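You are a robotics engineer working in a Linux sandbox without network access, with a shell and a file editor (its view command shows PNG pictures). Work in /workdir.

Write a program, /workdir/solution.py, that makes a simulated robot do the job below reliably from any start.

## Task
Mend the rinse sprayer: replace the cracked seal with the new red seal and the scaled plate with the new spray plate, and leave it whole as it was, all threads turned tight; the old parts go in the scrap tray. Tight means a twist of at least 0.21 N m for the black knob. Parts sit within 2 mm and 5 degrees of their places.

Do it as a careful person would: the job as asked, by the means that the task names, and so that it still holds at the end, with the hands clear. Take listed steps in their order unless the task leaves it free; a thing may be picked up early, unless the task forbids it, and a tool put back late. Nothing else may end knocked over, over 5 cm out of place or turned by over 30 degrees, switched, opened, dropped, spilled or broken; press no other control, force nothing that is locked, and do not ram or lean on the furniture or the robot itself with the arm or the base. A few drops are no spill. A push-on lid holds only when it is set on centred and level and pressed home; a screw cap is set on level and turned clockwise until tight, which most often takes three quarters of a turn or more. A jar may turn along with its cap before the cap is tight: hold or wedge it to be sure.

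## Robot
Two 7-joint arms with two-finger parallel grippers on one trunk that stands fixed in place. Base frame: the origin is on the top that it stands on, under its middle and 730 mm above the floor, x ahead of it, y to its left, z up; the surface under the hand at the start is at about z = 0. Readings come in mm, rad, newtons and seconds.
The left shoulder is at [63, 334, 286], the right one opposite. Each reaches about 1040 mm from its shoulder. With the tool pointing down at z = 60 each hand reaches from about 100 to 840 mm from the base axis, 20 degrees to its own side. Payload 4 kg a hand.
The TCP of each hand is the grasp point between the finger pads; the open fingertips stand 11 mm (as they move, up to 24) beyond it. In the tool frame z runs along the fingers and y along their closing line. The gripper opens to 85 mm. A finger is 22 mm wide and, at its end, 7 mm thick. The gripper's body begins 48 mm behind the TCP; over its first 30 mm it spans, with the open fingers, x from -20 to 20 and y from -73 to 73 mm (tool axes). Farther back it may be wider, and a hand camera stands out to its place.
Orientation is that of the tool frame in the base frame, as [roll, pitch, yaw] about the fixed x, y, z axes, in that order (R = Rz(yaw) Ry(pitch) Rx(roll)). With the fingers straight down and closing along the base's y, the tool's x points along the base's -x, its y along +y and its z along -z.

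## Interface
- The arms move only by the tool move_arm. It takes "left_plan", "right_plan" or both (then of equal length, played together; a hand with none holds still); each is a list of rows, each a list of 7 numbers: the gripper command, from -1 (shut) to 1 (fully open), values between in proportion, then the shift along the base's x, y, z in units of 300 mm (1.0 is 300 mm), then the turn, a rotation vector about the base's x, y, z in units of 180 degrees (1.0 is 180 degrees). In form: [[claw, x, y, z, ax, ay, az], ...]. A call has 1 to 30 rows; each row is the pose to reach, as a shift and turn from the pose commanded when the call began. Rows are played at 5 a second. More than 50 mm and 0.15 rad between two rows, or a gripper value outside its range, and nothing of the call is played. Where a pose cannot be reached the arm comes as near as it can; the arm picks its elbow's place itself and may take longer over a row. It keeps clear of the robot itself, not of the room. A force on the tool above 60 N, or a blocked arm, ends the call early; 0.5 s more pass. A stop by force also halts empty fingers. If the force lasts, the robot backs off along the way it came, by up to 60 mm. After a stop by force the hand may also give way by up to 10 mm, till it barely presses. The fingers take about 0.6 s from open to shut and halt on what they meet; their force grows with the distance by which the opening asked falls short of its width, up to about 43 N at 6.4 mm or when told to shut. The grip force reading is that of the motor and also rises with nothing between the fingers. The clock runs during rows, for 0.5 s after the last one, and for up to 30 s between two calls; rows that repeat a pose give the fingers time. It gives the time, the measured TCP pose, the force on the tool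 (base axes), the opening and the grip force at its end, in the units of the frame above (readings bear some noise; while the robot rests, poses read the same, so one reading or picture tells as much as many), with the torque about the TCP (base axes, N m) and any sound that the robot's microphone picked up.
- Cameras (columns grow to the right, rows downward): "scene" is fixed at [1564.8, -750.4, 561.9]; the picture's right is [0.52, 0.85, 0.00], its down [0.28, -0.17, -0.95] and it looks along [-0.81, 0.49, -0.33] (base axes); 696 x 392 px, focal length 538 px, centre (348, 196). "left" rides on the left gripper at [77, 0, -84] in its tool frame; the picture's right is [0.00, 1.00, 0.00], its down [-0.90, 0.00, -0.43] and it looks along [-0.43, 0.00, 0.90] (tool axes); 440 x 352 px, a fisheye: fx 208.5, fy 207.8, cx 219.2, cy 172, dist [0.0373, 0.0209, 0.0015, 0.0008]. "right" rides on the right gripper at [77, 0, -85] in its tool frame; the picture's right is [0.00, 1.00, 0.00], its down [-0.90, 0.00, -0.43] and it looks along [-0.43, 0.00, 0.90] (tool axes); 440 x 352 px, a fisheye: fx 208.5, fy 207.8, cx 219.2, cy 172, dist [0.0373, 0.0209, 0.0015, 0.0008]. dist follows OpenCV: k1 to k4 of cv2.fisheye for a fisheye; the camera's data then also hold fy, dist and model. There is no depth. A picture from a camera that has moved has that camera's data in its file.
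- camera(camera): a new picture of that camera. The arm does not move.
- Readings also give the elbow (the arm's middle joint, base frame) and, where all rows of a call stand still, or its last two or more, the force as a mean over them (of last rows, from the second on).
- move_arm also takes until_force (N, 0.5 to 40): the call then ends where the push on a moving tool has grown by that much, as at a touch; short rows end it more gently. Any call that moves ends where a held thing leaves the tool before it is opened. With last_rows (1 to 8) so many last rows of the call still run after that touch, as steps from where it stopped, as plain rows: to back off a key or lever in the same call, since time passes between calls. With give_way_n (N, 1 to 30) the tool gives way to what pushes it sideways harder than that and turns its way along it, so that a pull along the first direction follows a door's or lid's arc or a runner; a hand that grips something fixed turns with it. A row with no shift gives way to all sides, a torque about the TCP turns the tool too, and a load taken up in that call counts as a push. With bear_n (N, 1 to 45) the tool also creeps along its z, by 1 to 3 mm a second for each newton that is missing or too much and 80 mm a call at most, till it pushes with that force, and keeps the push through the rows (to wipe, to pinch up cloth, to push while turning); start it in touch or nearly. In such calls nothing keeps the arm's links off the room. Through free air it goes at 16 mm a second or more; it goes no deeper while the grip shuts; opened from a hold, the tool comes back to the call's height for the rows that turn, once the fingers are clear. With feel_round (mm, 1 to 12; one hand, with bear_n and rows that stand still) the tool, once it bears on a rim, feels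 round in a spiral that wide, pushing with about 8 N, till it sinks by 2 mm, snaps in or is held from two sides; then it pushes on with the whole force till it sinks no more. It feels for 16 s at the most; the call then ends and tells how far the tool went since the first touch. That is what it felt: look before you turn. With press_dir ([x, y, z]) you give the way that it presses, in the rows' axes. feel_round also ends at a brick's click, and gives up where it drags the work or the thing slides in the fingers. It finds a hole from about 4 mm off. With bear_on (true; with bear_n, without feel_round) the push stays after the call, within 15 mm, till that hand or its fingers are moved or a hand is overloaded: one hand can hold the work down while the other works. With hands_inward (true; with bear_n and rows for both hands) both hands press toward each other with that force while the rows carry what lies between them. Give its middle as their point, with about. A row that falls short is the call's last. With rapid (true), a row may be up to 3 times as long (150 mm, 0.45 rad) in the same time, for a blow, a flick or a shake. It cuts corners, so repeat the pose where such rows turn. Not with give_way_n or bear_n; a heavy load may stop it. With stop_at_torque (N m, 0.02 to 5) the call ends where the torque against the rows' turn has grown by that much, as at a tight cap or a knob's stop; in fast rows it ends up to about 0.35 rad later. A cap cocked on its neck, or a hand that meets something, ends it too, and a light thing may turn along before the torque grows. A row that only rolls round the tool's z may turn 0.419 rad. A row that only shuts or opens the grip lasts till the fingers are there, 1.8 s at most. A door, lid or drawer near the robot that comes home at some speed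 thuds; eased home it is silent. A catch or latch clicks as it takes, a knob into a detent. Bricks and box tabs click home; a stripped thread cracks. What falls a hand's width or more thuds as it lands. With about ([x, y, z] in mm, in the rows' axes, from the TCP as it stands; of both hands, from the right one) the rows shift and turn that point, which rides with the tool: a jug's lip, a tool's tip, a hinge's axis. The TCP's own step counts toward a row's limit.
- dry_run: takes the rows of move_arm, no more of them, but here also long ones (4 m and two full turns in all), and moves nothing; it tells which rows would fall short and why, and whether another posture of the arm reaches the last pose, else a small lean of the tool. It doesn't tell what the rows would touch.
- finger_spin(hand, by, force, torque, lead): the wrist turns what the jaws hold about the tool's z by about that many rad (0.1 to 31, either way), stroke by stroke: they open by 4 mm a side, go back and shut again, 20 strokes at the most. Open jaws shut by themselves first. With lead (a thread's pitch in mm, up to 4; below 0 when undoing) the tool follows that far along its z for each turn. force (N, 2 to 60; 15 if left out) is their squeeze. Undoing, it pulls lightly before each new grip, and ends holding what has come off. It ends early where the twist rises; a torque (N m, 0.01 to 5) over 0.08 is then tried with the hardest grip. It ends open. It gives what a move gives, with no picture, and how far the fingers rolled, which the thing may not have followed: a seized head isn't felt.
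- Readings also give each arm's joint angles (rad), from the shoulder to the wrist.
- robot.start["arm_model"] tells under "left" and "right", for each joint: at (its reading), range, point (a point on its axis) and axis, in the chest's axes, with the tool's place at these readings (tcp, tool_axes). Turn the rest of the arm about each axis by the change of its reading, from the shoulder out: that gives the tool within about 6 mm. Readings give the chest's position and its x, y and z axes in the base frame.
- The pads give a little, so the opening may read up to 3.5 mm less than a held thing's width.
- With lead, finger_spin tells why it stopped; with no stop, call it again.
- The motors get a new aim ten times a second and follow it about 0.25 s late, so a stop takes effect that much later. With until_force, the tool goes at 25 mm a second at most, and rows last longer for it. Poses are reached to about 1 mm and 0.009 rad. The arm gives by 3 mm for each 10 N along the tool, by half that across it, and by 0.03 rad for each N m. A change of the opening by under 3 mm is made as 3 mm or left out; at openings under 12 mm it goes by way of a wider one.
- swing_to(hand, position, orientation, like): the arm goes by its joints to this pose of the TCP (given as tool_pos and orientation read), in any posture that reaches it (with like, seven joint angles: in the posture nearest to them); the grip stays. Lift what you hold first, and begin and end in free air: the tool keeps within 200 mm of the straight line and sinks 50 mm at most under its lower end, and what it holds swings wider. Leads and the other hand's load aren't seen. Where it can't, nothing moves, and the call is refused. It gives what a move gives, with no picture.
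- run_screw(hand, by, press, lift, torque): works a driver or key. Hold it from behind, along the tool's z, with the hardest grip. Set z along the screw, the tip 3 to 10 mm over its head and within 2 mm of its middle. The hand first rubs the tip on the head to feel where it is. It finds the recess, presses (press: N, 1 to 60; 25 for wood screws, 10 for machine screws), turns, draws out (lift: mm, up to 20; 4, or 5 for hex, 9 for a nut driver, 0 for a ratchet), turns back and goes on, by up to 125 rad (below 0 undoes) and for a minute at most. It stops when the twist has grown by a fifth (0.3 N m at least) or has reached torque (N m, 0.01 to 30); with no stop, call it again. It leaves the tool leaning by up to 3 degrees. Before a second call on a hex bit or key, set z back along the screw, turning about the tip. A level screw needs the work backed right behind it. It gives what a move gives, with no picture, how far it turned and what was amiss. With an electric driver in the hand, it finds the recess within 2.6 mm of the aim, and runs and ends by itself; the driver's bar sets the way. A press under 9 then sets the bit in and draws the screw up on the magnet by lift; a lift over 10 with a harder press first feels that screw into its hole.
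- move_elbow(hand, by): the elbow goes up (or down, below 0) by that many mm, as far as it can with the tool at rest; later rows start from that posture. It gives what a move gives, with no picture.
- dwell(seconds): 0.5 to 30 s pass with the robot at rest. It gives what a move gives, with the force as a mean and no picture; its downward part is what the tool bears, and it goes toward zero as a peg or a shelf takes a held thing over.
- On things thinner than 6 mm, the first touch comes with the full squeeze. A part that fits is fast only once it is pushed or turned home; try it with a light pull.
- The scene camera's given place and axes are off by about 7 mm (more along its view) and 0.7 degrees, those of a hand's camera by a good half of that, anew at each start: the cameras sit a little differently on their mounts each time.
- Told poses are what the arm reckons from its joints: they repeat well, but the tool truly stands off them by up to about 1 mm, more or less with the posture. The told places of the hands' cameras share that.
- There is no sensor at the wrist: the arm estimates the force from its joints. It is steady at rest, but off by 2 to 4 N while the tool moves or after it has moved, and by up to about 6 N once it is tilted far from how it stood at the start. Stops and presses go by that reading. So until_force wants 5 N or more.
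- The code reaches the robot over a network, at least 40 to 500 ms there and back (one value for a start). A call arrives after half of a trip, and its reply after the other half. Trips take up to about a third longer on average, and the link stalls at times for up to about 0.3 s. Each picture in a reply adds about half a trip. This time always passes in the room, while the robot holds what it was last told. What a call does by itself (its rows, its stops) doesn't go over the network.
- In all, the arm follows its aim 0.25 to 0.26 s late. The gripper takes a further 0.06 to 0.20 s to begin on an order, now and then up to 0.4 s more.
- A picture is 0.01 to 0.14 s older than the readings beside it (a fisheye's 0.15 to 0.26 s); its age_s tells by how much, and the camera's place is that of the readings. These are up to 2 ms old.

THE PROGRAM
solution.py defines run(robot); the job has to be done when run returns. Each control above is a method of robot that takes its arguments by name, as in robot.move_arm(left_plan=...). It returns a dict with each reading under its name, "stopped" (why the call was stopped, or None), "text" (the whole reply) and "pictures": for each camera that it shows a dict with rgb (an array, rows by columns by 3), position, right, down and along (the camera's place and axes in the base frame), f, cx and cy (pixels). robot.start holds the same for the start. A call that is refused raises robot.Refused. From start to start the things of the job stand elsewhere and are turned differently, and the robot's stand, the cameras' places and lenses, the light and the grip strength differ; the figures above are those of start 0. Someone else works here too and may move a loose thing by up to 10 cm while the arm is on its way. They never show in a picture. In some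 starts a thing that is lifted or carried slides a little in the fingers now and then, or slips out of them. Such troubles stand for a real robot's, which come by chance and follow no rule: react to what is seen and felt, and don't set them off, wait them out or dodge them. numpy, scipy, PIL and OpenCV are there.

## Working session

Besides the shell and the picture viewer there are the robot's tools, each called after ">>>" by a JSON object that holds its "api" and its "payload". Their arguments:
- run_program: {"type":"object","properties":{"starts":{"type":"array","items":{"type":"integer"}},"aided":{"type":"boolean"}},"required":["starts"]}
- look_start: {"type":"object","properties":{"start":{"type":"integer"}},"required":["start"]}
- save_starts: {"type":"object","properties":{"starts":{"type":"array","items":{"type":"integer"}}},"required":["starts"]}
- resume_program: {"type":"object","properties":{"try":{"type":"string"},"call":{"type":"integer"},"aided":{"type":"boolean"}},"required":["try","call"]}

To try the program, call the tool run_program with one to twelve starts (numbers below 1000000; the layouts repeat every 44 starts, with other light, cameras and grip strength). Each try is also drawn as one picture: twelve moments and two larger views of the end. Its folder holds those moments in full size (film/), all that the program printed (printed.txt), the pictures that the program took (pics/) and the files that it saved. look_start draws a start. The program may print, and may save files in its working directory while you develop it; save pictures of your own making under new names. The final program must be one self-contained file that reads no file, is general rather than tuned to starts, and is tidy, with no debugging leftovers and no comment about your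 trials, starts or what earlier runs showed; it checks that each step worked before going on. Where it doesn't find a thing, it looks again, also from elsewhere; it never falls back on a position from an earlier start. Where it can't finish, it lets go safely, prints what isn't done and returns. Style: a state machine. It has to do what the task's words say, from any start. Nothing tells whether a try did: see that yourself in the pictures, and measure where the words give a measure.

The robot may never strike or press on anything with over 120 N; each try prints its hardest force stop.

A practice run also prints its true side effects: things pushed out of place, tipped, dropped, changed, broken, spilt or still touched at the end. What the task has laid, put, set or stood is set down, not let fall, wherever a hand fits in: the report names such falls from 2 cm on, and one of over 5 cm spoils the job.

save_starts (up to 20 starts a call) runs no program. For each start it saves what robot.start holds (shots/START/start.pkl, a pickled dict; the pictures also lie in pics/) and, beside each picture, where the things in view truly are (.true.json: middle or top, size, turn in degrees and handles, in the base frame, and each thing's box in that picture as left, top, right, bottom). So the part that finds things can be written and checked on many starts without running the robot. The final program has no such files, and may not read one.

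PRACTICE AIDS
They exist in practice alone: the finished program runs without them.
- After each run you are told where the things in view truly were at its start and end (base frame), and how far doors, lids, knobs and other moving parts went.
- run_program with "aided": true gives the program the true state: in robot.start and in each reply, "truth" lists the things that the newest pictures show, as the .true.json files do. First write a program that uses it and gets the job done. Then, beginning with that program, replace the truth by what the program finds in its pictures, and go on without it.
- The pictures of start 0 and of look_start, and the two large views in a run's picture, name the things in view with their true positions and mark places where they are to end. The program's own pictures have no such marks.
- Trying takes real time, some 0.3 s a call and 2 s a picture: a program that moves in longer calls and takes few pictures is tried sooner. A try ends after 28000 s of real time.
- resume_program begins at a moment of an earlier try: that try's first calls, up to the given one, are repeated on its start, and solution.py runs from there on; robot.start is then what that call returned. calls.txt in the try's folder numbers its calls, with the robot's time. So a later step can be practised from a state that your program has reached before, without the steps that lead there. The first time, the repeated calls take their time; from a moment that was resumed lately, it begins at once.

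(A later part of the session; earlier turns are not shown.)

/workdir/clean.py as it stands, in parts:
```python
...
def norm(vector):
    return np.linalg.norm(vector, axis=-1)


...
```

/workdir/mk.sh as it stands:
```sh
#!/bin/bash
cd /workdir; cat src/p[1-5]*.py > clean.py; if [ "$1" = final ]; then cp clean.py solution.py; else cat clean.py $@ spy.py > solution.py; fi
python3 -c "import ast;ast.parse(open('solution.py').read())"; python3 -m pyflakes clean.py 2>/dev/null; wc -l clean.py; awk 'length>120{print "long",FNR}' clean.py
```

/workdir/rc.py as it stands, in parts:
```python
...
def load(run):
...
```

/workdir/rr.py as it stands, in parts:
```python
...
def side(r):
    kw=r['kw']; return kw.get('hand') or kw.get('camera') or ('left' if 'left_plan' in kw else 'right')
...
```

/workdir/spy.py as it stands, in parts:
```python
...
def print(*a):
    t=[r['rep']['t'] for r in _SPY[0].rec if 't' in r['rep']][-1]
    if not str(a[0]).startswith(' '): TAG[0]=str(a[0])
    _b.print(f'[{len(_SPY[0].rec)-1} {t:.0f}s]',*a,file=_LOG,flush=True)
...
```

>>> {"api": "run_program", "payload": {"starts": [312,313,314,315,316,317,318,319,320,321,322,323]}}

```text
start 312: the program ran to its end; ended at 893 s after 233 calls; force stops 0; side effects: none; picture: runs/032_start312/film.png
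truly, at the start (base frame, mm): rinse sprayer middle [515.0, 58.0, 85.0], turned 23.0 degrees; red seal middle [724.0, 80.0, 13.0], turned 101.0 degrees; spray plate middle [638.0, 201.0, 14.0], turned 71.0 degrees; blue guard ring middle [515.0, 58.0, 141.0], turned 23.0 degrees; black knob middle [515.0, 58.0, 152.0], turned 23.0 degrees; cracked seal middle [515.0, 58.0, 118.0], turned 23.0 degrees; scaled plate middle [515.0, 58.0, 129.0], turned 23.0 degrees; scrap tray top [283.0, -129.0, 12.0], turned 45.0 degrees; sprayer leaflet middle [325.0, 342.0, 133.0], turned 48.0 degrees; scrap tray middle [283.0, -129.0, 21.0], turned 45.0 degrees; yellow prep board middle [496.0, 82.0, 4.0], turned 45.0 degrees
truly, at the end (base frame, mm): rinse sprayer middle [515.0, 58.0, 85.0], turned 23.0 degrees; red seal middle [515.0, 59.0, 118.0], turned 100.0 degrees; spray plate middle [515.0, 59.0, 129.0], turned 52.0 degrees; blue guard ring middle [515.0, 59.0, 141.0], turned 23.0 degrees; black knob middle [515.0, 58.0, 152.0], turned -44.0 degrees; cracked seal middle [266.0, -104.0, 17.0], turned -59.0 degrees; scaled plate middle [321.0, -125.0, 18.0], turned -33.0 degrees; scrap tray top [283.0, -129.0, 12.0], turned 45.0 degrees; sprayer leaflet middle [325.0, 342.0, 133.0], turned 48.0 degrees
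survey
calibrate
unscrew: black knob
set aside: black knob
lift off: blue guard ring
set aside: blue guard ring
lift off: scaled plate
scrap: scaled plate
lift off: cracked seal
scrap: cracked seal
fetch: red seal
set aside: red seal
fetch: red seal
fit: red seal
fetch: spray plate
fit: spray plate
fetch: blue guard ring
fit: blue guard ring
fetch: black knob
fit: black knob
tighten: black knob
inspect
The sprayer is mended.

start 313: the program ran to its end; ended at 1054 s after 308 calls; force stops 0; side effects: none; picture: runs/032_start313/film.png
truly, at the start (base frame, mm): rinse sprayer middle [447.0, -3.0, 85.0], turned 94.0 degrees; red seal middle [654.0, 140.0, 13.0], turned -142.0 degrees; spray plate middle [413.0, 132.0, 14.0], turned 51.0 degrees; blue guard ring middle [447.0, -3.0, 141.0], turned 94.0 degrees; black knob middle [447.0, -3.0, 152.0], turned 94.0 degrees; cracked seal middle [447.0, -3.0, 118.0], turned 94.0 degrees; scaled plate middle [447.0, -3.0, 129.0], turned 94.0 degrees; scrap tray top [500.0, -290.0, 12.0], turned 90.0 degrees; scrap tray middle [500.0, -290.0, 21.0], turned 90.0 degrees; yellow prep board middle [500.0, 10.0, 4.0], turned 90.0 degrees; sprayer leaflet middle [182.0, 15.0, 133.0], turned 93.0 degrees
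truly, at the end (base frame, mm): rinse sprayer middle [447.0, -3.0, 85.0], turned 94.0 degrees; red seal middle [446.0, -2.0, 118.0], turned -163.0 degrees; spray plate middle [447.0, -3.0, 129.0], turned 180.0 degrees; blue guard ring middle [447.0, -2.0, 141.0], turned 94.0 degrees; black knob middle [447.0, -3.0, 152.0], turned -133.0 degrees; cracked seal middle [470.0, -277.0, 17.0], turned 54.0 degrees; scaled plate middle [523.0, -301.0, 18.0], turned 57.0 degrees; scrap tray top [500.0, -290.0, 12.0], turned 90.0 degrees
truly, parts that move: brown carton back bottom flap turns from 90 (shut) to 0 (open) degrees: 0 at the start, 0 to 0 on the way, 0 at the end; brown carton left bottom flap turns from 90 (shut) to 0 (open) degrees: 0 at the start, 0 to 0 on the way, 0 at the end; brown carton front bottom flap turns from 90 (shut) to 0 (open) degrees: 0 at the start, 0 to 0 on the way, 0 at the end
survey
calibrate
unscrew: black knob
set aside: black knob
lift off: blue guard ring
set aside: blue guard ring
lift off: scaled plate
scrap: scaled plate
lift off: cracked seal
scrap: cracked seal
fetch: red seal
fit: red seal
fetch: spray plate
fit: spray plate
  the spray plate does not go on the stud
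set aside: spray plate
  the spray plate is not in the fingers
search: spray plate
examine: spray plate
fetch: spray plate
  the spray plate is not in the fingers
search: spray plate
examine: spray plate
fetch: spray plate
set aside: spray plate
  the spray plate is not in the fingers
search: spray plate
examine: spray plate
fetch: spray plate
fit: spray plate
fetch: blue guard ring
fit: blue guard ring
fetch: black knob
fit: black knob
tighten: black knob
inspect
The sprayer is mended.

start 314: the program ran to its end; ended at 804 s after 195 calls; force stops 0; side effects: none; picture: runs/032_start314/film.png
truly, at the start (base frame, mm): rinse sprayer middle [609.0, 210.0, 85.0], turned 129.0 degrees; red seal middle [395.0, 362.0, 13.0], turned -166.0 degrees; spray plate middle [383.0, 244.0, 14.0], turned -129.0 degrees; blue guard ring middle [608.0, 210.0, 141.0], turned 129.0 degrees; black knob middle [609.0, 210.0, 152.0], turned 129.0 degrees; cracked seal middle [608.0, 210.0, 118.0], turned 129.0 degrees; scaled plate middle [608.0, 210.0, 129.0], turned 129.0 degrees; scrap tray top [890.0, 200.0, 12.0], turned -180.0 degrees; sprayer leaflet middle [516.0, -131.0, 133.0], turned 174.0 degrees
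truly, at the end (base frame, mm): rinse sprayer middle [609.0, 211.0, 85.0], turned 129.0 degrees; red seal middle [608.0, 211.0, 118.0], turned 175.0 degrees; spray plate middle [608.0, 210.0, 129.0], turned -128.0 degrees; blue guard ring middle [608.0, 210.0, 141.0], turned 128.0 degrees; black knob middle [609.0, 211.0, 152.0], turned -104.0 degrees; cracked seal middle [910.0, 205.0, 17.0], turned 139.0 degrees; scaled plate middle [850.0, 180.0, 18.0], turned 114.0 degrees; scrap tray top [890.0, 200.0, 12.0], turned 180.0 degrees
truly, parts that move: brown carton back bottom flap turns from 90 (shut) to 0 (open) degrees: 0 at the start, 0 to 0 on the way, 0 at the end; brown carton front bottom flap turns from 90 (shut) to 0 (open) degrees: 0 at the start, 0 to 0 on the way, 0 at the end; brown carton left bottom flap turns from 90 (shut) to 0 (open) degrees: 0 at the start, 0 to 0 on the way, 0 at the end
survey
calibrate
unscrew: black knob
set aside: black knob
lift off: blue guard ring
set aside: blue guard ring
lift off: scaled plate
scrap: scaled plate
lift off: cracked seal
scrap: cracked seal
fetch: red seal
fit: red seal
fetch: spray plate
fit: spray plate
fetch: blue guard ring
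fit: blue guard ring
fetch: black knob
fit: black knob
tighten: black knob
inspect
The sprayer is mended.

start 315: the program ran to its end; ended at 888 s after 211 calls; force stops 0; side effects: none; picture: runs/032_start315/film.png
truly, at the start (base frame, mm): rinse sprayer middle [443.0, -41.0, 85.0], turned 62.0 degrees; red seal middle [586.0, -69.0, 13.0], turned -115.0 degrees; spray plate middle [439.0, 112.0, 14.0], turned -48.0 degrees; blue guard ring middle [443.0, -41.0, 141.0], turned 62.0 degrees; black knob middle [443.0, -41.0, 152.0], turned 62.0 degrees; cracked seal middle [443.0, -41.0, 118.0], turned 62.0 degrees; scaled plate middle [443.0, -41.0, 129.0], turned 62.0 degrees; scrap tray top [492.0, -380.0, 12.0], turned 90.0 degrees; scrap tray middle [492.0, -380.0, 21.0], turned 90.0 degrees; sprayer leaflet middle [180.0, -22.0, 133.0], turned 90.0 degrees; yellow prep board middle [494.0, -80.0, 4.0], turned 90.0 degrees
truly, at the end (base frame, mm): rinse sprayer middle [443.0, -41.0, 85.0], turned 62.0 degrees; red seal middle [443.0, -41.0, 118.0], turned -105.0 degrees; spray plate middle [444.0, -41.0, 129.0], turned -45.0 degrees; blue guard ring middle [444.0, -41.0, 141.0], turned 63.0 degrees; black knob middle [443.0, -41.0, 152.0], turned -177.0 degrees; cracked seal middle [485.0, -423.0, 17.0], turned 87.0 degrees; scaled plate middle [515.0, -368.0, 18.0], turned 21.0 degrees; scrap tray top [492.0, -380.0, 12.0], turned 90.0 degrees; scrap tray middle [492.0, -380.0, 21.0], turned 90.0 degrees
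survey
calibrate
unscrew: black knob
set aside: black knob
lift off: blue guard ring
set aside: blue guard ring
lift off: scaled plate
scrap: scaled plate
lift off: cracked seal
scrap: cracked seal
fetch: red seal
fit: red seal
fetch: spray plate
fit: spray plate
fetch: blue guard ring
fit: blue guard ring
fetch: black knob
fit: black knob
tighten: black knob
inspect
The sprayer is mended.

start 316: the program ran to its end; ended at 902 s after 208 calls; force stops 0; side effects: none; picture: runs/032_start316/film.png
truly, at the start (base frame, mm): rinse sprayer middle [478.0, -14.0, 85.0], turned 130.0 degrees; red seal middle [541.0, 261.0, 13.0], turned 109.0 degrees; spray plate middle [399.0, 259.0, 14.0], turned 160.0 degrees; blue guard ring middle [478.0, -14.0, 141.0], turned 130.0 degrees; black knob middle [478.0, -14.0, 152.0], turned 130.0 degrees; cracked seal middle [478.0, -14.0, 118.0], turned 130.0 degrees; scaled plate middle [478.0, -14.0, 129.0], turned 130.0 degrees; scrap tray top [493.0, -257.0, 12.0], turned 90.0 degrees; sprayer leaflet middle [187.0, 63.0, 133.0], turned 92.0 degrees; scrap tray middle [493.0, -257.0, 21.0], turned 90.0 degrees; yellow prep board middle [492.0, 43.0, 4.0], turned 90.0 degrees
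truly, at the end (base frame, mm): rinse sprayer middle [478.0, -14.0, 85.0], turned 130.0 degrees; red seal middle [478.0, -13.0, 118.0], turned 78.0 degrees; spray plate middle [478.0, -14.0, 129.0], turned 133.0 degrees; blue guard ring middle [478.0, -14.0, 141.0], turned -140.0 degrees; black knob middle [478.0, -14.0, 152.0], turned -110.0 degrees; cracked seal middle [487.0, -216.0, 17.0], turned 26.0 degrees; scaled plate middle [516.0, -269.0, 18.0], turned 89.0 degrees; scrap tray top [493.0, -257.0, 12.0], turned 90.0 degrees
survey
calibrate
unscrew: black knob
set aside: black knob
lift off: blue guard ring
set aside: blue guard ring
lift off: scaled plate
scrap: scaled plate
lift off: cracked seal
scrap: cracked seal
fetch: red seal
fit: red seal
fetch: spray plate
fit: spray plate
fetch: blue guard ring
fit: blue guard ring
fetch: black knob
fit: black knob
tighten: black knob
inspect
The sprayer is mended.

start 317: the program ran to its end; ended at 815 s after 193 calls; force stops 0; side effects: none; picture: runs/032_start317/film.png
truly, at the start (base frame, mm): rinse sprayer middle [486.0, 173.0, 85.0], turned 71.0 degrees; red seal middle [634.0, 274.0, 13.0], turned -2.0 degrees; spray plate middle [570.0, 369.0, 14.0], turned 53.0 degrees; blue guard ring middle [486.0, 173.0, 141.0], turned 71.0 degrees; black knob middle [486.0, 173.0, 152.0], turned 71.0 degrees; cracked seal middle [486.0, 173.0, 118.0], turned 71.0 degrees; scaled plate middle [486.0, 173.0, 129.0], turned 71.0 degrees; scrap tray top [489.0, -173.0, 12.0], turned 90.0 degrees; sprayer leaflet middle [202.0, 45.0, 133.0], turned 90.0 degrees; yellow prep board middle [490.0, 127.0, 4.0], turned 90.0 degrees; scrap tray middle [489.0, -173.0, 21.0], turned 90.0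 degrees
truly, at the end (base frame, mm): rinse sprayer middle [486.0, 173.0, 85.0], turned 71.0 degrees; red seal middle [486.0, 173.0, 118.0], turned -19.0 degrees; spray plate middle [487.0, 172.0, 129.0], turned 28.0 degrees; blue guard ring middle [486.0, 172.0, 141.0], turned 71.0 degrees; black knob middle [486.0, 173.0, 152.0], turned -168.0 degrees; cracked seal middle [466.0, -203.0, 17.0], turned 119.0 degrees; scaled plate middle [512.0, -162.0, 18.0], turned 89.0 degrees; scrap tray top [489.0, -173.0, 12.0], turned 90.0 degrees
truly, parts that move: brown carton back wall turns from 90 (shut) to 0 (open) degrees: 178 at the start, 178 to 178 on the way, 178 at the end; brown carton back bottom flap turns from 90 (shut) to 0 (open) degrees: 0 at the start, 0 to 0 on the way, 0 at the end; brown carton right bottom flap turns from 90 (shut) to 0 (open) degrees: -0 at the start, -0 to -0 on the way, -0 at the end; brown carton left wall turns from 90 (shut) to 0 (open) degrees: 2 at the start, 2 to 2 on the way, 2 at the end; brown carton front bottom flap turns from 90 (shut) to 0 (open) degrees: 0 at the start, 0 to 0 on the way, 0 at the end; brown carton left bottom flap turns from 90 (shut) to 0 (open) degrees: 0 at the start, 0 to 0 on the way, 0 at the end
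survey
calibrate
unscrew: black knob
set aside: black knob
lift off: blue guard ring
set aside: blue guard ring
lift off: scaled plate
scrap: scaled plate
lift off: cracked seal
scrap: cracked seal
fetch: red seal
fit: red seal
fetch: spray plate
fit: spray plate
fetch: blue guard ring
fit: blue guard ring
fetch: black knob
fit: black knob
tighten: black knob
inspect
The sprayer is mended.

start 318: the program ran to its end; ended at 784 s after 198 calls; force stops 0; side effects: none; picture: runs/032_start318/film.png
truly, at the start (base frame, mm): rinse sprayer middle [570.0, 240.0, 85.0], turned -153.0 degrees; red seal middle [392.0, 97.0, 13.0], turned -46.0 degrees; spray plate middle [401.0, 277.0, 14.0], turned 41.0 degrees; blue guard ring middle [570.0, 240.0, 141.0], turned -153.0 degrees; black knob middle [570.0, 240.0, 152.0], turned -153.0 degrees; cracked seal middle [570.0, 240.0, 118.0], turned -153.0 degrees; scaled plate middle [570.0, 240.0, 129.0], turned -153.0 degrees; scrap tray top [890.0, 200.0, 12.0], turned -180.0 degrees; sprayer leaflet middle [534.0, -138.0, 133.0], turned -173.0 degrees; yellow prep board middle [590.0, 200.0, 4.0], turned -180.0 degrees
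truly, at the end (base frame, mm): rinse sprayer middle [570.0, 240.0, 85.0], turned -153.0 degrees; red seal middle [570.0, 240.0, 118.0], turned -21.0 degrees; spray plate middle [570.0, 240.0, 129.0], turned 39.0 degrees; blue guard ring middle [570.0, 241.0, 141.0], turned -153.0 degrees; black knob middle [570.0, 240.0, 152.0], turned -41.0 degrees; cracked seal middle [908.0, 211.0, 17.0], turned -145.0 degrees; scaled plate middle [848.0, 181.0, 18.0], turned -173.0 degrees; scrap tray top [890.0, 200.0, 12.0], turned 180.0 degrees
truly, parts that move: brown carton back bottom flap turns from 90 (shut) to 0 (open) degrees: 0 at the start, 0 to 0 on the way, 0 at the end; brown carton right bottom flap turns from 90 (shut) to 0 (open) degrees: -0 at the start, -0 to -0 on the way, -0 at the end; brown carton back wall turns from 90 (shut) to 0 (open) degrees: 178 at the start, 178 to 178 on the way, 178 at the end; brown carton front bottom flap turns from 90 (shut) to 0 (open) degrees: 0 at the start, 0 to 0 on the way, 0 at the end; brown carton left bottom flap turns from 90 (shut) to 0 (open) degrees: 0 at the start, 0 to 0 on the way, 0 at the end; brown carton left wall turns from 90 (shut) to 0 (open) degrees: 2 at the start, 2 to 2 on the way, 2 at the end
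survey
calibrate
unscrew: black knob
set aside: black knob
lift off: blue guard ring
set aside: blue guard ring
lift off: scaled plate
scrap: scaled plate
lift off: cracked seal
scrap: cracked seal
fetch: red seal
fit: red seal
fetch: spray plate
fit: spray plate
fetch: blue guard ring
fit: blue guard ring
fetch: black knob
fit: black knob
tighten: black knob
inspect
The sprayer is mended.

start 319: the program ran to its end; ended at 827 s after 214 calls; force stops 0; side effects: none; picture: runs/032_start319/film.png
truly, at the start (base frame, mm): rinse sprayer middle [494.0, -88.0, 85.0], turned 111.0 degrees; red seal middle [617.0, 241.0, 13.0], turned -123.0 degrees; spray plate middle [438.0, 49.0, 14.0], turned -162.0 degrees; blue guard ring middle [494.0, -88.0, 141.0], turned 111.0 degrees; black knob middle [494.0, -88.0, 152.0], turned 111.0 degrees; cracked seal middle [494.0, -88.0, 118.0], turned 111.0 degrees; scaled plate middle [494.0, -88.0, 129.0], turned 111.0 degrees; scrap tray top [500.0, -290.0, 12.0], turned 90.0 degrees; scrap tray middle [500.0, -290.0, 21.0], turned 90.0 degrees; yellow prep board middle [500.0, 10.0, 4.0], turned 90.0 degrees; sprayer leaflet middle [184.0, 34.0, 133.0], turned 93.0 degrees
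truly, at the end (base frame, mm): rinse sprayer middle [494.0, -88.0, 85.0], turned 111.0 degrees; red seal middle [495.0, -89.0, 118.0], turned -159.0 degrees; spray plate middle [494.0, -89.0, 129.0], turned 180.0 degrees; blue guard ring middle [494.0, -88.0, 141.0], turned 111.0 degrees; black knob middle [494.0, -88.0, 152.0], turned -120.0 degrees; cracked seal middle [495.0, -249.0, 17.0], turned 20.0 degrees; scaled plate middle [524.0, -303.0, 18.0], turned 85.0 degrees; scrap tray top [500.0, -290.0, 12.0], turned 90.0 degrees
survey
calibrate
unscrew: black knob
set aside: black knob
lift off: blue guard ring
set aside: blue guard ring
lift off: scaled plate
scrap: scaled plate
lift off: cracked seal
scrap: cracked seal
fetch: red seal
fit: red seal
fetch: spray plate
fit: spray plate
fetch: blue guard ring
fit: blue guard ring
fetch: black knob
fit: black knob
tighten: black knob
inspect
The sprayer is mended.

start 320: the program ran to its end; ended at 878 s after 218 calls; force stops 0; side effects: none; picture: runs/032_start320/film.png
truly, at the start (base frame, mm): rinse sprayer middle [420.0, 97.0, 85.0], turned 115.0 degrees; red seal middle [584.0, 145.0, 13.0], turned 132.0 degrees; spray plate middle [592.0, 348.0, 14.0], turned 20.0 degrees; blue guard ring middle [420.0, 97.0, 141.0], turned 115.0 degrees; black knob middle [420.0, 97.0, 152.0], turned 115.0 degrees; cracked seal middle [420.0, 97.0, 118.0], turned 115.0 degrees; scaled plate middle [420.0, 97.0, 129.0], turned 115.0 degrees; scrap tray top [490.0, -226.0, 12.0], turned 90.0 degrees; sprayer leaflet middle [192.0, 27.0, 133.0], turned 90.0 degrees; yellow prep board middle [491.0, 74.0, 4.0], turned 90.0 degrees; scrap tray middle [490.0, -226.0, 21.0], turned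 90.0 degrees
truly, at the end (base frame, mm): rinse sprayer middle [420.0, 97.0, 85.0], turned 115.0 degrees; red seal middle [421.0, 97.0, 118.0], turned 117.0 degrees; spray plate middle [421.0, 97.0, 129.0], turned -10.0 degrees; blue guard ring middle [420.0, 96.0, 141.0], turned 115.0 degrees; black knob middle [420.0, 97.0, 152.0], turned -126.0 degrees; cracked seal middle [467.0, -204.0, 17.0], turned 46.0 degrees; scaled plate middle [515.0, -239.0, 18.0], turned 68.0 degrees; scrap tray top [490.0, -226.0, 12.0], turned 90.0 degrees
truly, parts that move: brown carton left bottom flap turns from 90 (shut) to 0 (open) degrees: 0 at the start, 0 to 0 on the way, 0 at the end; brown carton front bottom flap turns from 90 (shut) to 0 (open) degrees: 0 at the start, 0 to 0 on the way, 0 at the end; brown carton back bottom flap turns from 90 (shut) to 0 (open) degrees: 0 at the start, 0 to 0 on the way, 0 at the end
survey
calibrate
unscrew: black knob
set aside: black knob
lift off: blue guard ring
set aside: blue guard ring
lift off: scaled plate
scrap: scaled plate
lift off: cracked seal
scrap: cracked seal
fetch: red seal
fit: red seal
fetch: spray plate
fit: spray plate
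fetch: blue guard ring
fit: blue guard ring
fetch: black knob
fit: black knob
tighten: black knob
inspect
The sprayer is mended.

start 321: the program ran to its end; ended at 796 s after 192 calls; force stops 0; side effects: none; picture: runs/032_start321/film.png
truly, at the start (base frame, mm): rinse sprayer middle [601.0, 206.0, 85.0], turned 156.0 degrees; red seal middle [406.0, 263.0, 13.0], turned 75.0 degrees; spray plate middle [442.0, 111.0, 14.0], turned -160.0 degrees; blue guard ring middle [601.0, 206.0, 141.0], turned 156.0 degrees; black knob middle [601.0, 206.0, 152.0], turned 156.0 degrees; cracked seal middle [601.0, 206.0, 118.0], turned 156.0 degrees; scaled plate middle [601.0, 206.0, 129.0], turned 156.0 degrees; scrap tray top [922.0, 193.0, 12.0], turned -180.0 degrees; sprayer leaflet middle [505.0, -136.0, 133.0], turned 170.0 degrees; yellow prep board middle [622.0, 192.0, 4.0], turned -180.0 degrees
truly, at the end (base frame, mm): rinse sprayer middle [601.0, 206.0, 85.0], turned 156.0 degrees; red seal middle [602.0, 206.0, 118.0], turned 74.0 degrees; spray plate middle [601.0, 206.0, 129.0], turned -143.0 degrees; blue guard ring middle [601.0, 207.0, 141.0], turned 156.0 degrees; black knob middle [601.0, 206.0, 152.0], turned -74.0 degrees; cracked seal middle [949.0, 191.0, 17.0], turned 162.0 degrees; scaled plate middle [880.0, 174.0, 18.0], turned 139.0 degrees; scrap tray top [921.0, 193.0, 12.0], turned -180.0 degrees
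survey
calibrate
unscrew: black knob
set aside: black knob
lift off: blue guard ring
set aside: blue guard ring
lift off: scaled plate
scrap: scaled plate
lift off: cracked seal
scrap: cracked seal
fetch: red seal
fit: red seal
fetch: spray plate
fit: spray plate
fetch: blue guard ring
fit: blue guard ring
fetch: black knob
fit: black knob
tighten: black knob
inspect
The sprayer is mended.

start 322: the program ran to its end; ended at 794 s after 199 calls; force stops 0; side effects: none; picture: runs/032_start322/film.png
truly, at the start (base frame, mm): rinse sprayer middle [656.0, 187.0, 85.0], turned 154.0 degrees; red seal middle [407.0, 78.0, 13.0], turned -175.0 degrees; spray plate middle [483.0, 270.0, 14.0], turned -78.0 degrees; blue guard ring middle [656.0, 187.0, 141.0], turned 154.0 degrees; black knob middle [656.0, 187.0, 152.0], turned 154.0 degrees; cracked seal middle [656.0, 187.0, 118.0], turned 154.0 degrees; scaled plate middle [656.0, 187.0, 129.0], turned 154.0 degrees; scrap tray top [898.0, 190.0, 12.0], turned -180.0 degrees; sprayer leaflet middle [579.0, -130.0, 133.0], turned 175.0 degrees
truly, at the end (base frame, mm): rinse sprayer middle [656.0, 188.0, 85.0], turned 154.0 degrees; red seal middle [657.0, 188.0, 118.0], turned -154.0 degrees; spray plate middle [656.0, 188.0, 129.0], turned -84.0 degrees; blue guard ring middle [657.0, 188.0, 141.0], turned 153.0 degrees; black knob middle [656.0, 188.0, 152.0], turned 96.0 degrees; cracked seal middle [916.0, 202.0, 17.0], turned 160.0 degrees; scaled plate middle [858.0, 171.0, 18.0], turned 147.0 degrees; scrap tray top [898.0, 190.0, 12.0], turned -180.0 degrees
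truly, parts that move: brown carton left bottom flap turns from 90 (shut) to 0 (open) degrees: 0 at the start, 0 to 0 on the way, 0 at the end; brown carton left wall turns from 90 (shut) to 0 (open) degrees: 2 at the start, 2 to 2 on the way, 2 at the end
survey
calibrate
unscrew: black knob
set aside: black knob
lift off: blue guard ring
set aside: blue guard ring
lift off: scaled plate
scrap: scaled plate
lift off: cracked seal
scrap: cracked seal
fetch: red seal
fit: red seal
fetch: spray plate
fit: spray plate
fetch: blue guard ring
fit: blue guard ring
fetch: black knob
fit: black knob
tighten: black knob
inspect
The sprayer is mended.

start 323: the program ran to its end; ended at 826 s after 212 calls; force stops 0; side effects: none; picture: runs/032_start323/film.png
truly, at the start (base frame, mm): rinse sprayer middle [554.0, -174.0, 85.0], turned -42.0 degrees; red seal middle [699.0, -96.0, 13.0], turned 78.0 degrees; spray plate middle [789.0, -320.0, 14.0], turned 102.0 degrees; blue guard ring middle [554.0, -174.0, 141.0], turned -42.0 degrees; black knob middle [554.0, -174.0, 152.0], turned -42.0 degrees; cracked seal middle [554.0, -174.0, 118.0], turned -42.0 degrees; scaled plate middle [554.0, -174.0, 129.0], turned -42.0 degrees; scrap tray top [303.0, -195.0, 12.0], turned 0.0 degrees; sprayer leaflet middle [662.0, 122.0, 133.0], turned -2.0 degrees; scrap tray middle [303.0, -195.0, 21.0], turned 0.0 degrees
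truly, at the end (base frame, mm): rinse sprayer middle [555.0, -174.0, 85.0], turned -42.0 degrees; red seal middle [555.0, -174.0, 118.0], turned 76.0 degrees; spray plate middle [555.0, -174.0, 129.0], turned 118.0 degrees; blue guard ring middle [555.0, -175.0, 141.0], turned -43.0 degrees; black knob middle [555.0, -174.0, 152.0], turned 77.0 degrees; cracked seal middle [268.0, -202.0, 17.0], turned -28.0 degrees; scaled plate middle [322.0, -172.0, 18.0], turned 17.0 degrees; scrap tray top [303.0, -195.0, 12.0], turned 0.0 degrees
survey
calibrate
unscrew: black knob
set aside: black knob
lift off: blue guard ring
set aside: blue guard ring
lift off: scaled plate
scrap: scaled plate
lift off: cracked seal
scrap: cracked seal
fetch: red seal
fit: red seal
fetch: spray plate
set aside: spray plate
fetch: spray plate
fit: spray plate
fetch: blue guard ring
fit: blue guard ring
fetch: black knob
fit: black knob
tighten: black knob
inspect
The sprayer is mended.
```

```bash
cd /workdir; cp solution.py old/clean032.py; ls runs/032_start313; wc -l runs/032_start313/calls.txt; sed -n '130,215p' runs/032_start313/calls.txt | cut -c1-170
```

```text
calls.txt
film
film.png
pics
printed.txt
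solution.py
308 runs/032_start313/calls.txt
130 470.1 s move_arm
131 470.2 s camera
132 471.9 s move_arm
133 473.1 s move_arm
134 479.7 s move_arm
135 482.6 s move_arm
136 484.7 s move_arm
137 485.9 s move_arm
138 487.3 s move_arm
139 488.7 s move_arm
140 488.8 s camera
141 490.8 s move_arm
142 490.9 s camera
143 495.0 s move_arm
144 496.8 s move_arm
145 500.2 s move_arm
146 500.3 s camera
147 502.2 s move_arm
148 503.4 s move_arm
149 505.6 s move_arm
150 510.1 s move_arm
151 510.2 s camera
152 511.9 s move_arm
153 513.1 s move_arm
154 519.9 s move_arm
155 527.4 s move_arm
156 528.8 s move_arm
157 546.0 s move_arm
158 547.3 s move_arm
159 564.4 s move_arm
160 566.0 s move_arm
161 567.2 s move_arm
162 569.2 s move_arm
163 570.2 s move_arm
164 572.2 s move_arm
165 574.4 s swing_to
166 578.2 s move_arm
167 578.4 s camera
168 580.7 s move_arm
169 583.3 s swing_to
170 586.3 s move_arm
171 586.4 s camera
172 588.8 s move_arm
173 588.9 s camera
174 593.3 s move_arm
175 593.4 s camera
176 597.9 s move_arm
177 598.0 s camera
178 600.1 s move_arm
179 600.1 s camera
180 606.9 s move_arm
181 608.7 s move_arm
182 612.1 s move_arm
183 613.5 s move_arm
184 614.7 s move_arm
185 616.2 s move_arm
186 617.4 s move_arm
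187 619.0 s move_arm
188 621.2 s move_arm
189 628.2 s swing_to
190 632.0 s move_arm
191 632.1 s camera
192 634.5 s move_arm
193 637.1 s swing_to
194 640.3 s move_arm
195 640.4 s camera
196 642.7 s move_arm
197 642.8 s camera
198 647.2 s move_arm
199 647.4 s camera
200 651.8 s move_arm
201 652.0 s camera
202 654.0 s move_arm
203 654.1 s camera
204 660.9 s move_arm
205 662.7 s move_arm
206 666.1 s move_arm
207 667.8 s move_arm
208 669.0 s move_arm
209 671.6 s move_arm
210 676.8 s move_arm
211 676.9 s camera
212 678.7 s move_arm
213 680.2 s move_arm
214 682.2 s move_arm
215 684.7 s swing_to
```

View /workdir/runs/032_start313/film.png

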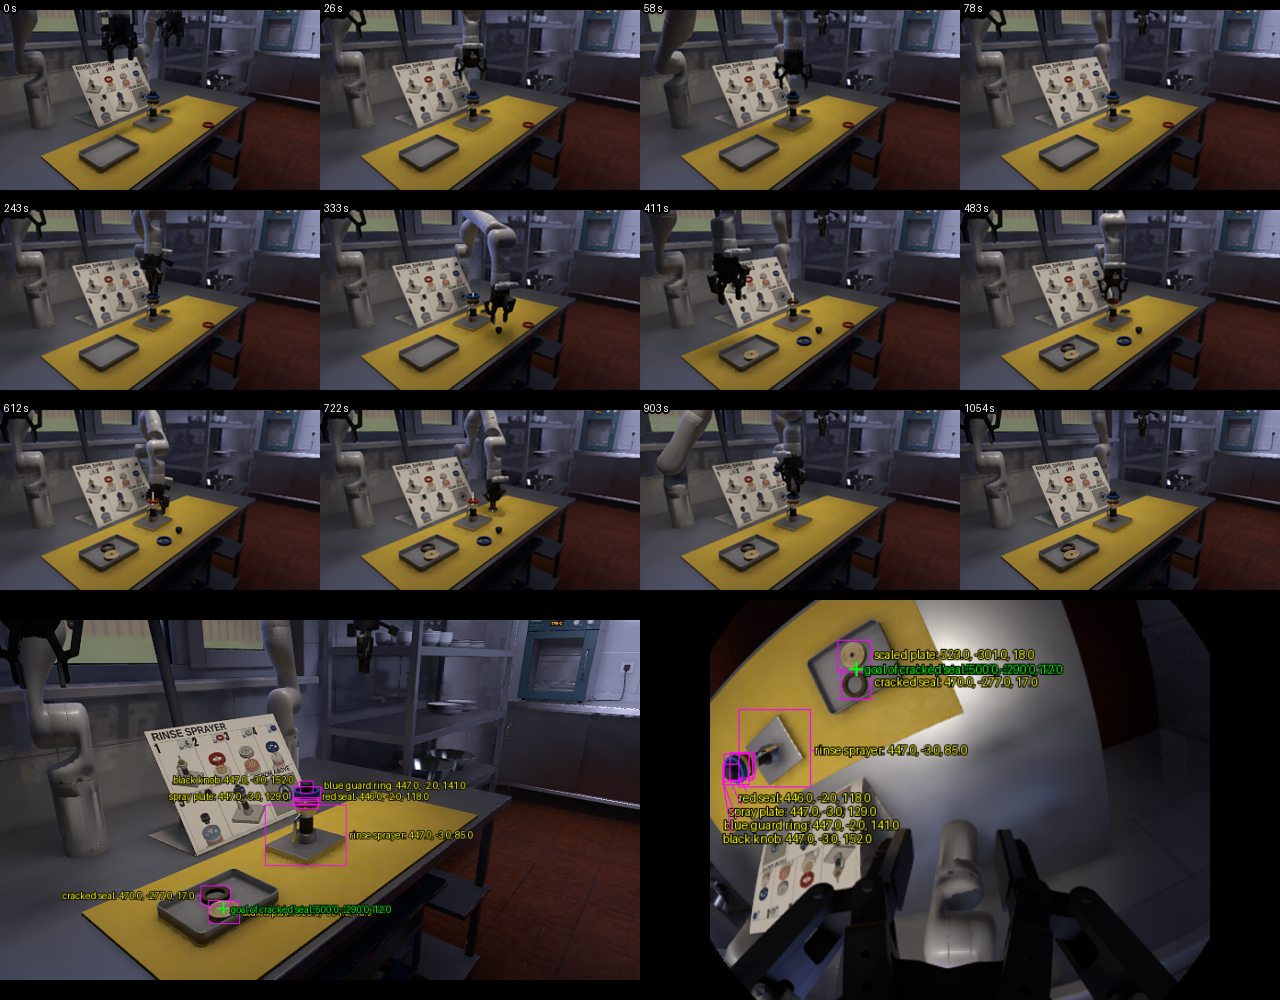

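```bash
cd /workdir; ls runs/032_start313/pics | grep png | tr '\n' ' ' | cut -c1-1500; cat mont.py | head -20
```

```text
000_left.png 000_right.png 000_scene.png 008_left.png 011_left.png 013_left.png 016_left.png 018_left.png 020_left.png 023_left.png 028_right.png 031_right.png 033_right.png 036_right.png 038_right.png 041_right.png 046_left.png 050_left.png 069_left.png 079_left.png 083_right.png 087_right.png 091_right.png 101_right.png 103_right.png 106_right.png 111_right.png 121_right.png 123_right.png 126_right.png 130_right.png 140_right.png 144_left.png 149_left.png 154_left.png 164_left.png 166_left.png 170_left.png 176_left.png 194_right.png 198_left.png 200_left.png 202_left.png 204_left.png 206_left.png 219_right.png 223_left.png 225_left.png 228_left.png 230_left.png 232_left.png 240_left.png 247_right.png 251_left.png 253_left.png 255_left.png 257_left.png 259_left.png 267_left.png 271_left.png 276_left.png 285_left.png 290_right.png 294_right.png 299_right.png 306_right.png 308_right.png 313_right.png 318_right.png 339_right.png 341_right.png 343_right.png 
import sys,cv2,numpy as np
def mont(files,cols,out,scale=1.0,labels=None):
    ims=[cv2.imread(f) if isinstance(f,str) else f for f in files]
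    ims=[cv2.resize(i,None,fx=scale,fy=scale,interpolation=cv2.INTER_CUBIC if scale>1 else cv2.INTER_AREA) for i in ims]
    h=max(i.shape[0] for i in ims); w=max(i.shape[1] for i in ims)
    rows=(len(ims)+cols-1)//cols
    M=np.zeros((rows*h,cols*w,3),np.uint8)
    for k,i in enumerate(ims):
        r,c=divmod(k,cols); M[r*h:r*h+i.shape[0],c*w:c*w+i.shape[1]]=i
        if labels: cv2.putText(M,str(labels[k]),(c*w+3,r*h+16),cv2.FONT_HERSHEY_SIMPLEX,0.55,(0,255,0),1,cv2.LINE_AA)
    cv2.imwrite(out,M)
if __name__=='__main__':
    out,cols,scale=sys.argv[1],int(sys.argv[2]),float(sys.argv[3])
    mont(sys.argv[4:],cols,out,scale,[f.split('/')[-1][:-4] for f in sys.argv[4:]])
```

```bash
cd /workdir/runs/032_start313/pics; python3 /workdir/mont.py /workdir/v/a.png 3 1.0 166_left.png 170_left.png 176_left.png 194_right.png 206_left.png 219_right.png 232_left.png 240_left.png 259_left.png
```

```text
(no output)
```

View /workdir/v/a.png

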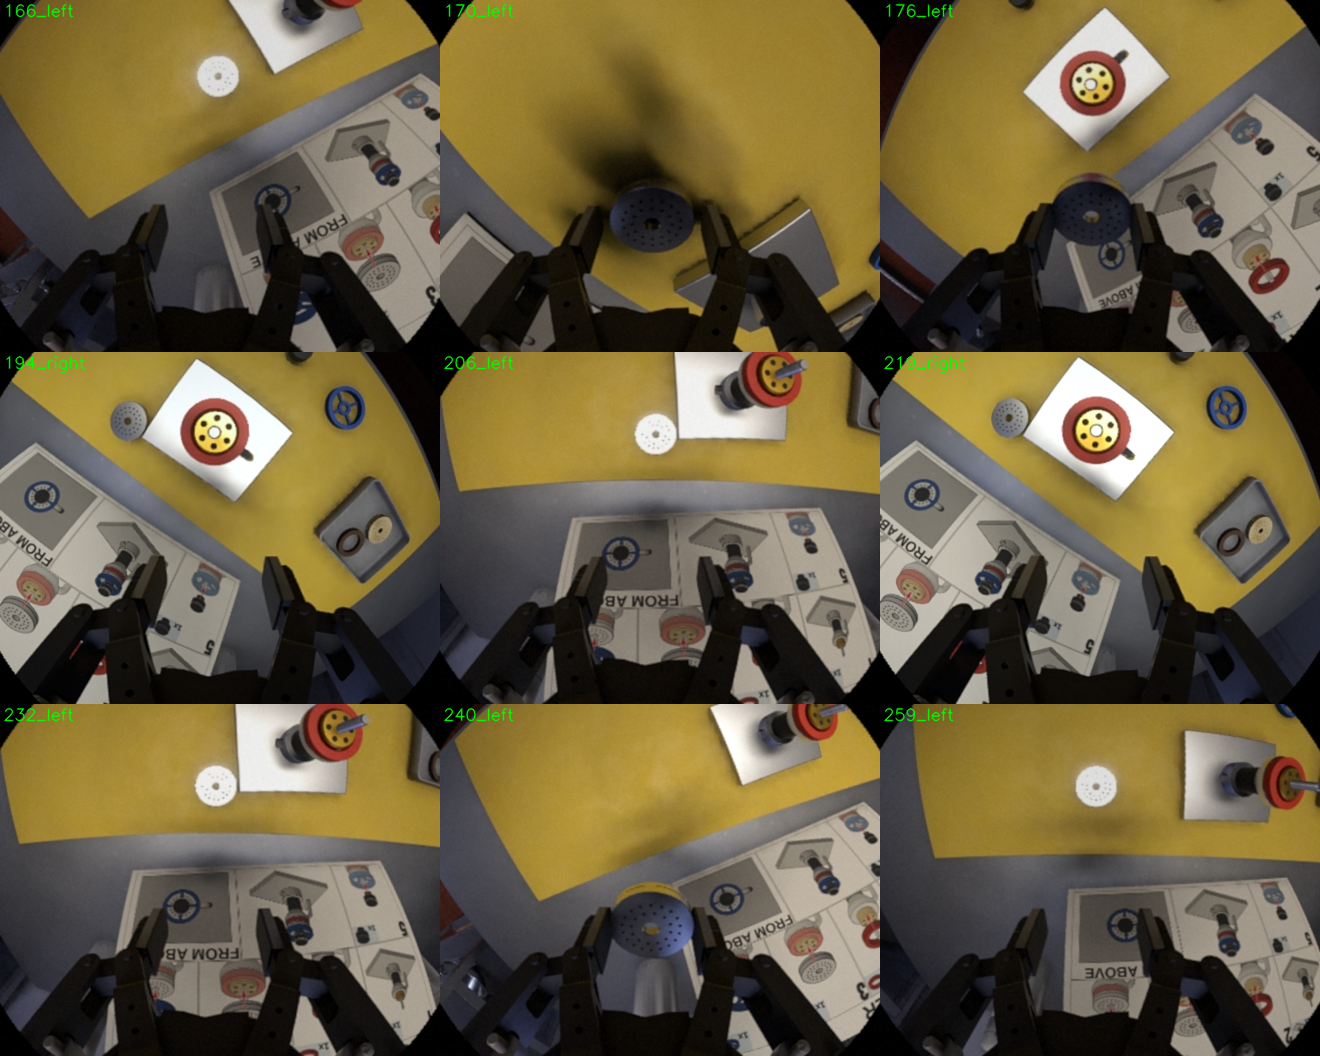

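```bash
cd /workdir; ./mk.sh
```

```text
1488 clean.py
```

>>> {"api": "run_program", "payload": {"starts": [313], "aided": true}}

```text
start 313: the program ran to its end; ended at 827 s after 214 calls; force stops 0; side effects: none; picture: runs/033_start313/film.png
truly, at the start (base frame, mm): rinse sprayer middle [447.0, -3.0, 85.0], turned 94.0 degrees; red seal middle [654.0, 140.0, 13.0], turned -142.0 degrees; spray plate middle [413.0, 132.0, 14.0], turned 51.0 degrees; blue guard ring middle [447.0, -3.0, 141.0], turned 94.0 degrees; black knob middle [447.0, -3.0, 152.0], turned 94.0 degrees; cracked seal middle [447.0, -3.0, 118.0], turned 94.0 degrees; scaled plate middle [447.0, -3.0, 129.0], turned 94.0 degrees; scrap tray top [500.0, -290.0, 12.0], turned 90.0 degrees; scrap tray middle [500.0, -290.0, 21.0], turned 90.0 degrees; yellow prep board middle [500.0, 10.0, 4.0], turned 90.0 degrees; sprayer leaflet middle [182.0, 15.0, 133.0], turned 93.0 degrees
truly, at the end (base frame, mm): rinse sprayer middle [446.0, -3.0, 85.0], turned 94.0 degrees; red seal middle [446.0, -3.0, 118.0], turned -164.0 degrees; spray plate middle [447.0, -3.0, 129.0], turned -41.0 degrees; blue guard ring middle [447.0, -2.0, 141.0], turned 94.0 degrees; black knob middle [446.0, -3.0, 152.0], turned -132.0 degrees; cracked seal middle [494.0, -246.0, 17.0], turned -7.0 degrees; scaled plate middle [523.0, -302.0, 18.0], turned 57.0 degrees; scrap tray top [500.0, -290.0, 12.0], turned 90.0 degrees
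truly, parts that move: brown carton back bottom flap turns from 90 (shut) to 0 (open) degrees: 0 at the start, 0 to 0 on the way, 0 at the end; brown carton left bottom flap turns from 90 (shut) to 0 (open) degrees: 0 at the start, 0 to 0 on the way, 0 at the end; brown carton front bottom flap turns from 90 (shut) to 0 (open) degrees: 0 at the start, 0 to 0 on the way, 0 at the end
[214 827s] The sprayer is mended.
```

```bash
cd /workdir; cmp clean.py old/clean032.py && echo "clean.py is the tested final"; wc -l solution.py; ls runs | tail -3; cat > probe.py <<'E'
def run(robot):
    s = robot.start
    print({k: v for k, v in s.items() if k in ("t", "left_tool_pos", "left_orientation", "left_wrist_force", "left_grip_width", "left_gripper_force", "stopped")})
    r = robot.camera(camera="left")
    print([(t["name"], t.get("centre"), t.get("tilt")) for t in r["truth"] if t["name"] in ("spray plate", "rinse sprayer")])
    r = robot.camera(camera="scene")
    print([(t["name"], t.get("centre"), t.get("tilt")) for t in r["truth"] if t["name"] in ("spray plate", "rinse sprayer")])
E
cp probe.py solution.py
```

```text
clean.py is the tested final
1525 solution.py
032_start322
032_start323
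033_start313
```

>>> {"api": "resume_program", "payload": {"try": "032_start313", "call": 153, "aided": true}}

```text
start 313: the program ran to its end; ended at 513 s after 2 calls; force stops 0; side effects: spray plate is still touched; picture: runs/034_start313/film.png
truly, at the start (base frame, mm): rinse sprayer middle [447.0, -3.0, 85.0], turned 94.0 degrees; red seal middle [654.0, 140.0, 13.0], turned -142.0 degrees; spray plate middle [413.0, 132.0, 14.0], turned 51.0 degrees; blue guard ring middle [447.0, -3.0, 141.0], turned 94.0 degrees; black knob middle [447.0, -3.0, 152.0], turned 94.0 degrees; cracked seal middle [447.0, -3.0, 118.0], turned 94.0 degrees; scaled plate middle [447.0, -3.0, 129.0], turned 94.0 degrees; scrap tray top [500.0, -290.0, 12.0], turned 90.0 degrees; scrap tray middle [500.0, -290.0, 21.0], turned 90.0 degrees; yellow prep board middle [500.0, 10.0, 4.0], turned 90.0 degrees; sprayer leaflet middle [182.0, 15.0, 133.0], turned 93.0 degrees
truly, at the end (base frame, mm): rinse sprayer middle [447.0, -3.0, 85.0], turned 94.0 degrees; red seal middle [446.0, -2.0, 118.0], turned -163.0 degrees; spray plate middle [447.0, -2.0, 169.0], turned -41.0 degrees; blue guard ring middle [593.0, -104.0, 14.0], turned 69.0 degrees; black knob middle [593.0, -8.0, 21.0], turned -79.0 degrees; cracked seal middle [470.0, -277.0, 17.0], turned 54.0 degrees; scaled plate middle [523.0, -301.0, 18.0], turned 57.0 degrees; scrap tray top [500.0, -290.0, 12.0], turned 90.0 degrees; yellow prep board middle [500.0, 10.0, 4.0], turned 90.0 degrees; sprayer leaflet middle [182.0, 15.0, 133.0], turned 93.0 degrees; scrap tray middle [500.0, -290.0, 21.0], turned 90.0 degrees; teal prep board middle [430.0, 10.0, -226.0], turned 90.0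 degrees; brown carton back bottom flap middle [529.0, 85.0, -210.0], turned to 0.0 degrees (shut 90.0, open 0.0); brown carton front bottom flap middle [529.0, -85.0, -220.0], turned to 0.0 degrees (shut 90.0, open 0.0); brown carton left bottom flap middle [525.0, -120.0, -213.0], turned to 0.0 degrees (shut 90.0, open 0.0)
truly, parts that move: brown carton back bottom flap turns from 90 (shut) to 0 (open) degrees: 0 at the start, 0 to 0 on the way, 0 at the end; brown carton left bottom flap turns from 90 (shut) to 0 (open) degrees: 0 at the start, 0 to 0 on the way, 0 at the end; brown carton front bottom flap turns from 90 (shut) to 0 (open) degrees: 0 at the start, 0 to 0 on the way, 0 at the end
{'stopped': None, 't': 513.1, 'left_tool_pos': [447.0, -1.7, 192.7], 'left_orientation': [3.135, 0.002, -0.715], 'left_wrist_force': [-0.2, 0.8, -0.2], 'left_grip_width': 50.0, 'left_gripper_force': 45.5}
[('rinse sprayer', [447.0, -3.0, 85.0], 0), ('spray plate', [447.0, -2.0, 169.0], 0)]
[('rinse sprayer', [447.0, -3.0, 85.0], 0), ('spray plate', [447.0, -2.0, 169.0], 0)]
```

```bash
cd /workdir; cat > t_sl.py <<'E'
import glob,pickle,numpy as np,rr
from scipy.spatial.transform import Rotation as Ro
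names=['black knob','blue guard ring','scaled plate','cracked seal','red seal','spray plate']
n=0
for f in sorted(glob.glob('runs/0[0-3]*/rec.pkl')):
    try: rec=pickle.load(open(f,'rb'))
    except Exception: continue
    if not any(r['rep'].get('truth') for r in rec[:3]): continue
    n+=1; prev=None
    for i,r in enumerate(rec):
        if r['name']!='move_arm': continue
        rep=r['rep']; h=rr.side(r); cur=None
        p=np.array(rep[h+'_tool_pos']); M=Ro.from_euler('xyz',rep[h+'_orientation']).as_matrix()
        for t in rep.get('truth') or []:
            if t['name'] in names and 'centre' in t and rep[h+'_gripper_force']>1 and rep[h+'_grip_width']>4:
                o=(np.array(t['centre'])-p)@M
                if np.linalg.norm(o)<45: cur=(t['name'],o,t['tilt'],'until_force' in r['kw'] or 'bear_n' in r['kw'],p[2])
        if cur and prev and cur[0]==prev[0] and not cur[3] and np.linalg.norm(cur[1]-prev[1])>2.8 and cur[4]>70:
            print(f.split('/')[1],i,r['tag'][:26],np.round(prev[1]),np.round(cur[1]-prev[1],1),prev[2],cur[2])
        prev=cur
print(n,'runs')
E
timeout 500 python3 t_sl.py | awk 'NR<=45 || /runs$/'
```

```text
011_start45 105 top cracked seal [-1.  0. 17.] [ 0.1 -0.1  3.1] 0 0
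011_start48 105 top cracked seal [-2. -1. 16.] [0.3 0.7 3.1] 0 0
011_start49 104 top cracked seal [ 0. -0. 17.] [-0.6 -0.1  3.3] 1 1
011_start50 24 cal [ 1. -0. 23.] [-2.6 -1.2  0.4] 0 0
011_start50 68 top blue guard ring [ 0.  1. 17.] [-0.  -0.3  3.7] 1 1
011_start50 105 top cracked seal [-0.  1. 17.] [-1.1  0.5  4.1] 0 0
011_start52 104 top cracked seal [ 1.  1. 18.] [-0.9  0.   3.6] 0 0
011_start54 104 top cracked seal [ 1.  0. 17.] [-0.5 -0.   3.7] 0 0
011_start56 104 top cracked seal [ 0. -0. 17.] [-0.2  0.5  3.4] 0 0
011_start58 71 lifted blue guard ring [-1. -0. 17.] [-2.   1.8  0.9] 0 2
011_start58 105 top cracked seal [-1. -0. 17.] [-0.2  0.3  3.1] 0 0
011_start64 104 top cracked seal [ 0.  0. 18.] [-1.5 -0.6  3. ] 0 0
011_start69 104 top cracked seal [ 1. -1. 18.] [-0.4  0.5  3.2] 0 0
011_start73 51 cal [ 0.  1. 22.] [ 1.5 -2.5 -0.2] 0 0
011_start73 204 held black knob [-0. -1. 22.] [-1.4  2.5 -0.3] 1 1
011_start77 105 top cracked seal [ 0. -1. 17.] [0.  1.1 2.9] 0 0
012_start45 98 lifted [ 0. 25. 25.] [-0.1 -0.4  3.3] 0 6
012_start45 170 lifted [-0. 26. 24.] [-0.7 -0.5  3. ] 0 2
012_start77 62 lifted [ 0. 25. 24.] [-0.6 -0.7  3. ] 0 6
012_start77 136 lifted [ 1. 25. 24.] [-1.1 -0.7  2.9] 0 6
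012_start77 192 held [ 0. 24. 24.] [1.2 0.3 3. ] 1 1
014_start89 48 set aside: blue guard ring [ 1. 25. 22.] [-1.1 -0.5  4.1] 0 7
015_start133 205 set aside: black knob [ 1. -0. 35.] [-4.  -0.4 -1. ] 0 11
016_start177 172 fetch: blue guard ring [ 2.  1. 21.] [ 7.  -0.1  3.1] 20 27
016_start177 483 scrap: scaled plate [ 9. -1. 22.] [ 2.3 -0.3  2.2] 52 61
016_start179 207 fit: spray plate [-0.  0. 17.] [-3.4 -0.1  8. ] 0 13
016_start179 601 fit: blue guard ring [-0. 25. 23.] [0.1 0.4 3.7] 0 1
016_start186 559 fetch: blue guard ring [-1. 25. 23.] [ 1.  -0.7  3.4] 2 3
016_start187 118 fetch: blue guard ring [-0.  0. 17.] [-0.2  0.4  5.3] 153 153
016_start187 139 fetch: blue guard ring [-1.  0. 17.] [-0.7 -0.1  4.6] 156 156
016_start192 71 fetch: blue guard ring [ 1. 25. 23.] [ 0.  -1.1  4.1] 0 7
018_start177 201 fetch: blue guard ring [ 4.  1. 23.] [1.  0.1 2.7] 0 3
018_start177 238 fit: blue guard ring [ 1. 24. 22.] [-0.9  0.   4.4] 1 3
018_start177 241 fit: blue guard ring [ 0. 25. 27.] [-14.7  -1.5   6.3] 3 21
018_start179 567 fit: spray plate [ 0. -0. 17.] [ 0.6 -0.2  3.5] 0 8
018_start185 98 set aside: blue guard ring [-0. 24. 24.] [0.2 0.3 3.7] 0 7
018_start185 147 fetch: spray plate [-1.  0. 17.] [ 0.7 -0.5  5. ] 0 0
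018_start185 371 set aside: blue guard ring [ 6.  0. 23.] [-4.2  0.7  1.2] 66 70
018_start186 36 set aside: black knob [ 2.  0. 24.] [-1.8 -1.7 -2.5] 0 0
018_start187 116 set aside: blue guard ring [-6.  1. 19.] [-1.2 -0.6  4.6] 163 165
018_start192 97 set aside: blue guard ring [ 1.  0. 20.] [-0.4 -0.4  5.8] 180 180
018_start208 399 scrap: scaled plate [-2.  0. 18.] [-4.2 -0.7  4.9] 0 28
021_start264 183 fit: red seal [-1.  1. 19.] [ 0.1 -0.1  4.8] 0 1
021_start264 269 fetch: spray plate [-2.  1. 17.] [0.2 0.8 3.3] 0 0
025_start267 216 turn over: blue guard ring [-2. -0. 20.] [-0.2  0.1  3.5] 0 1
120 runs
```

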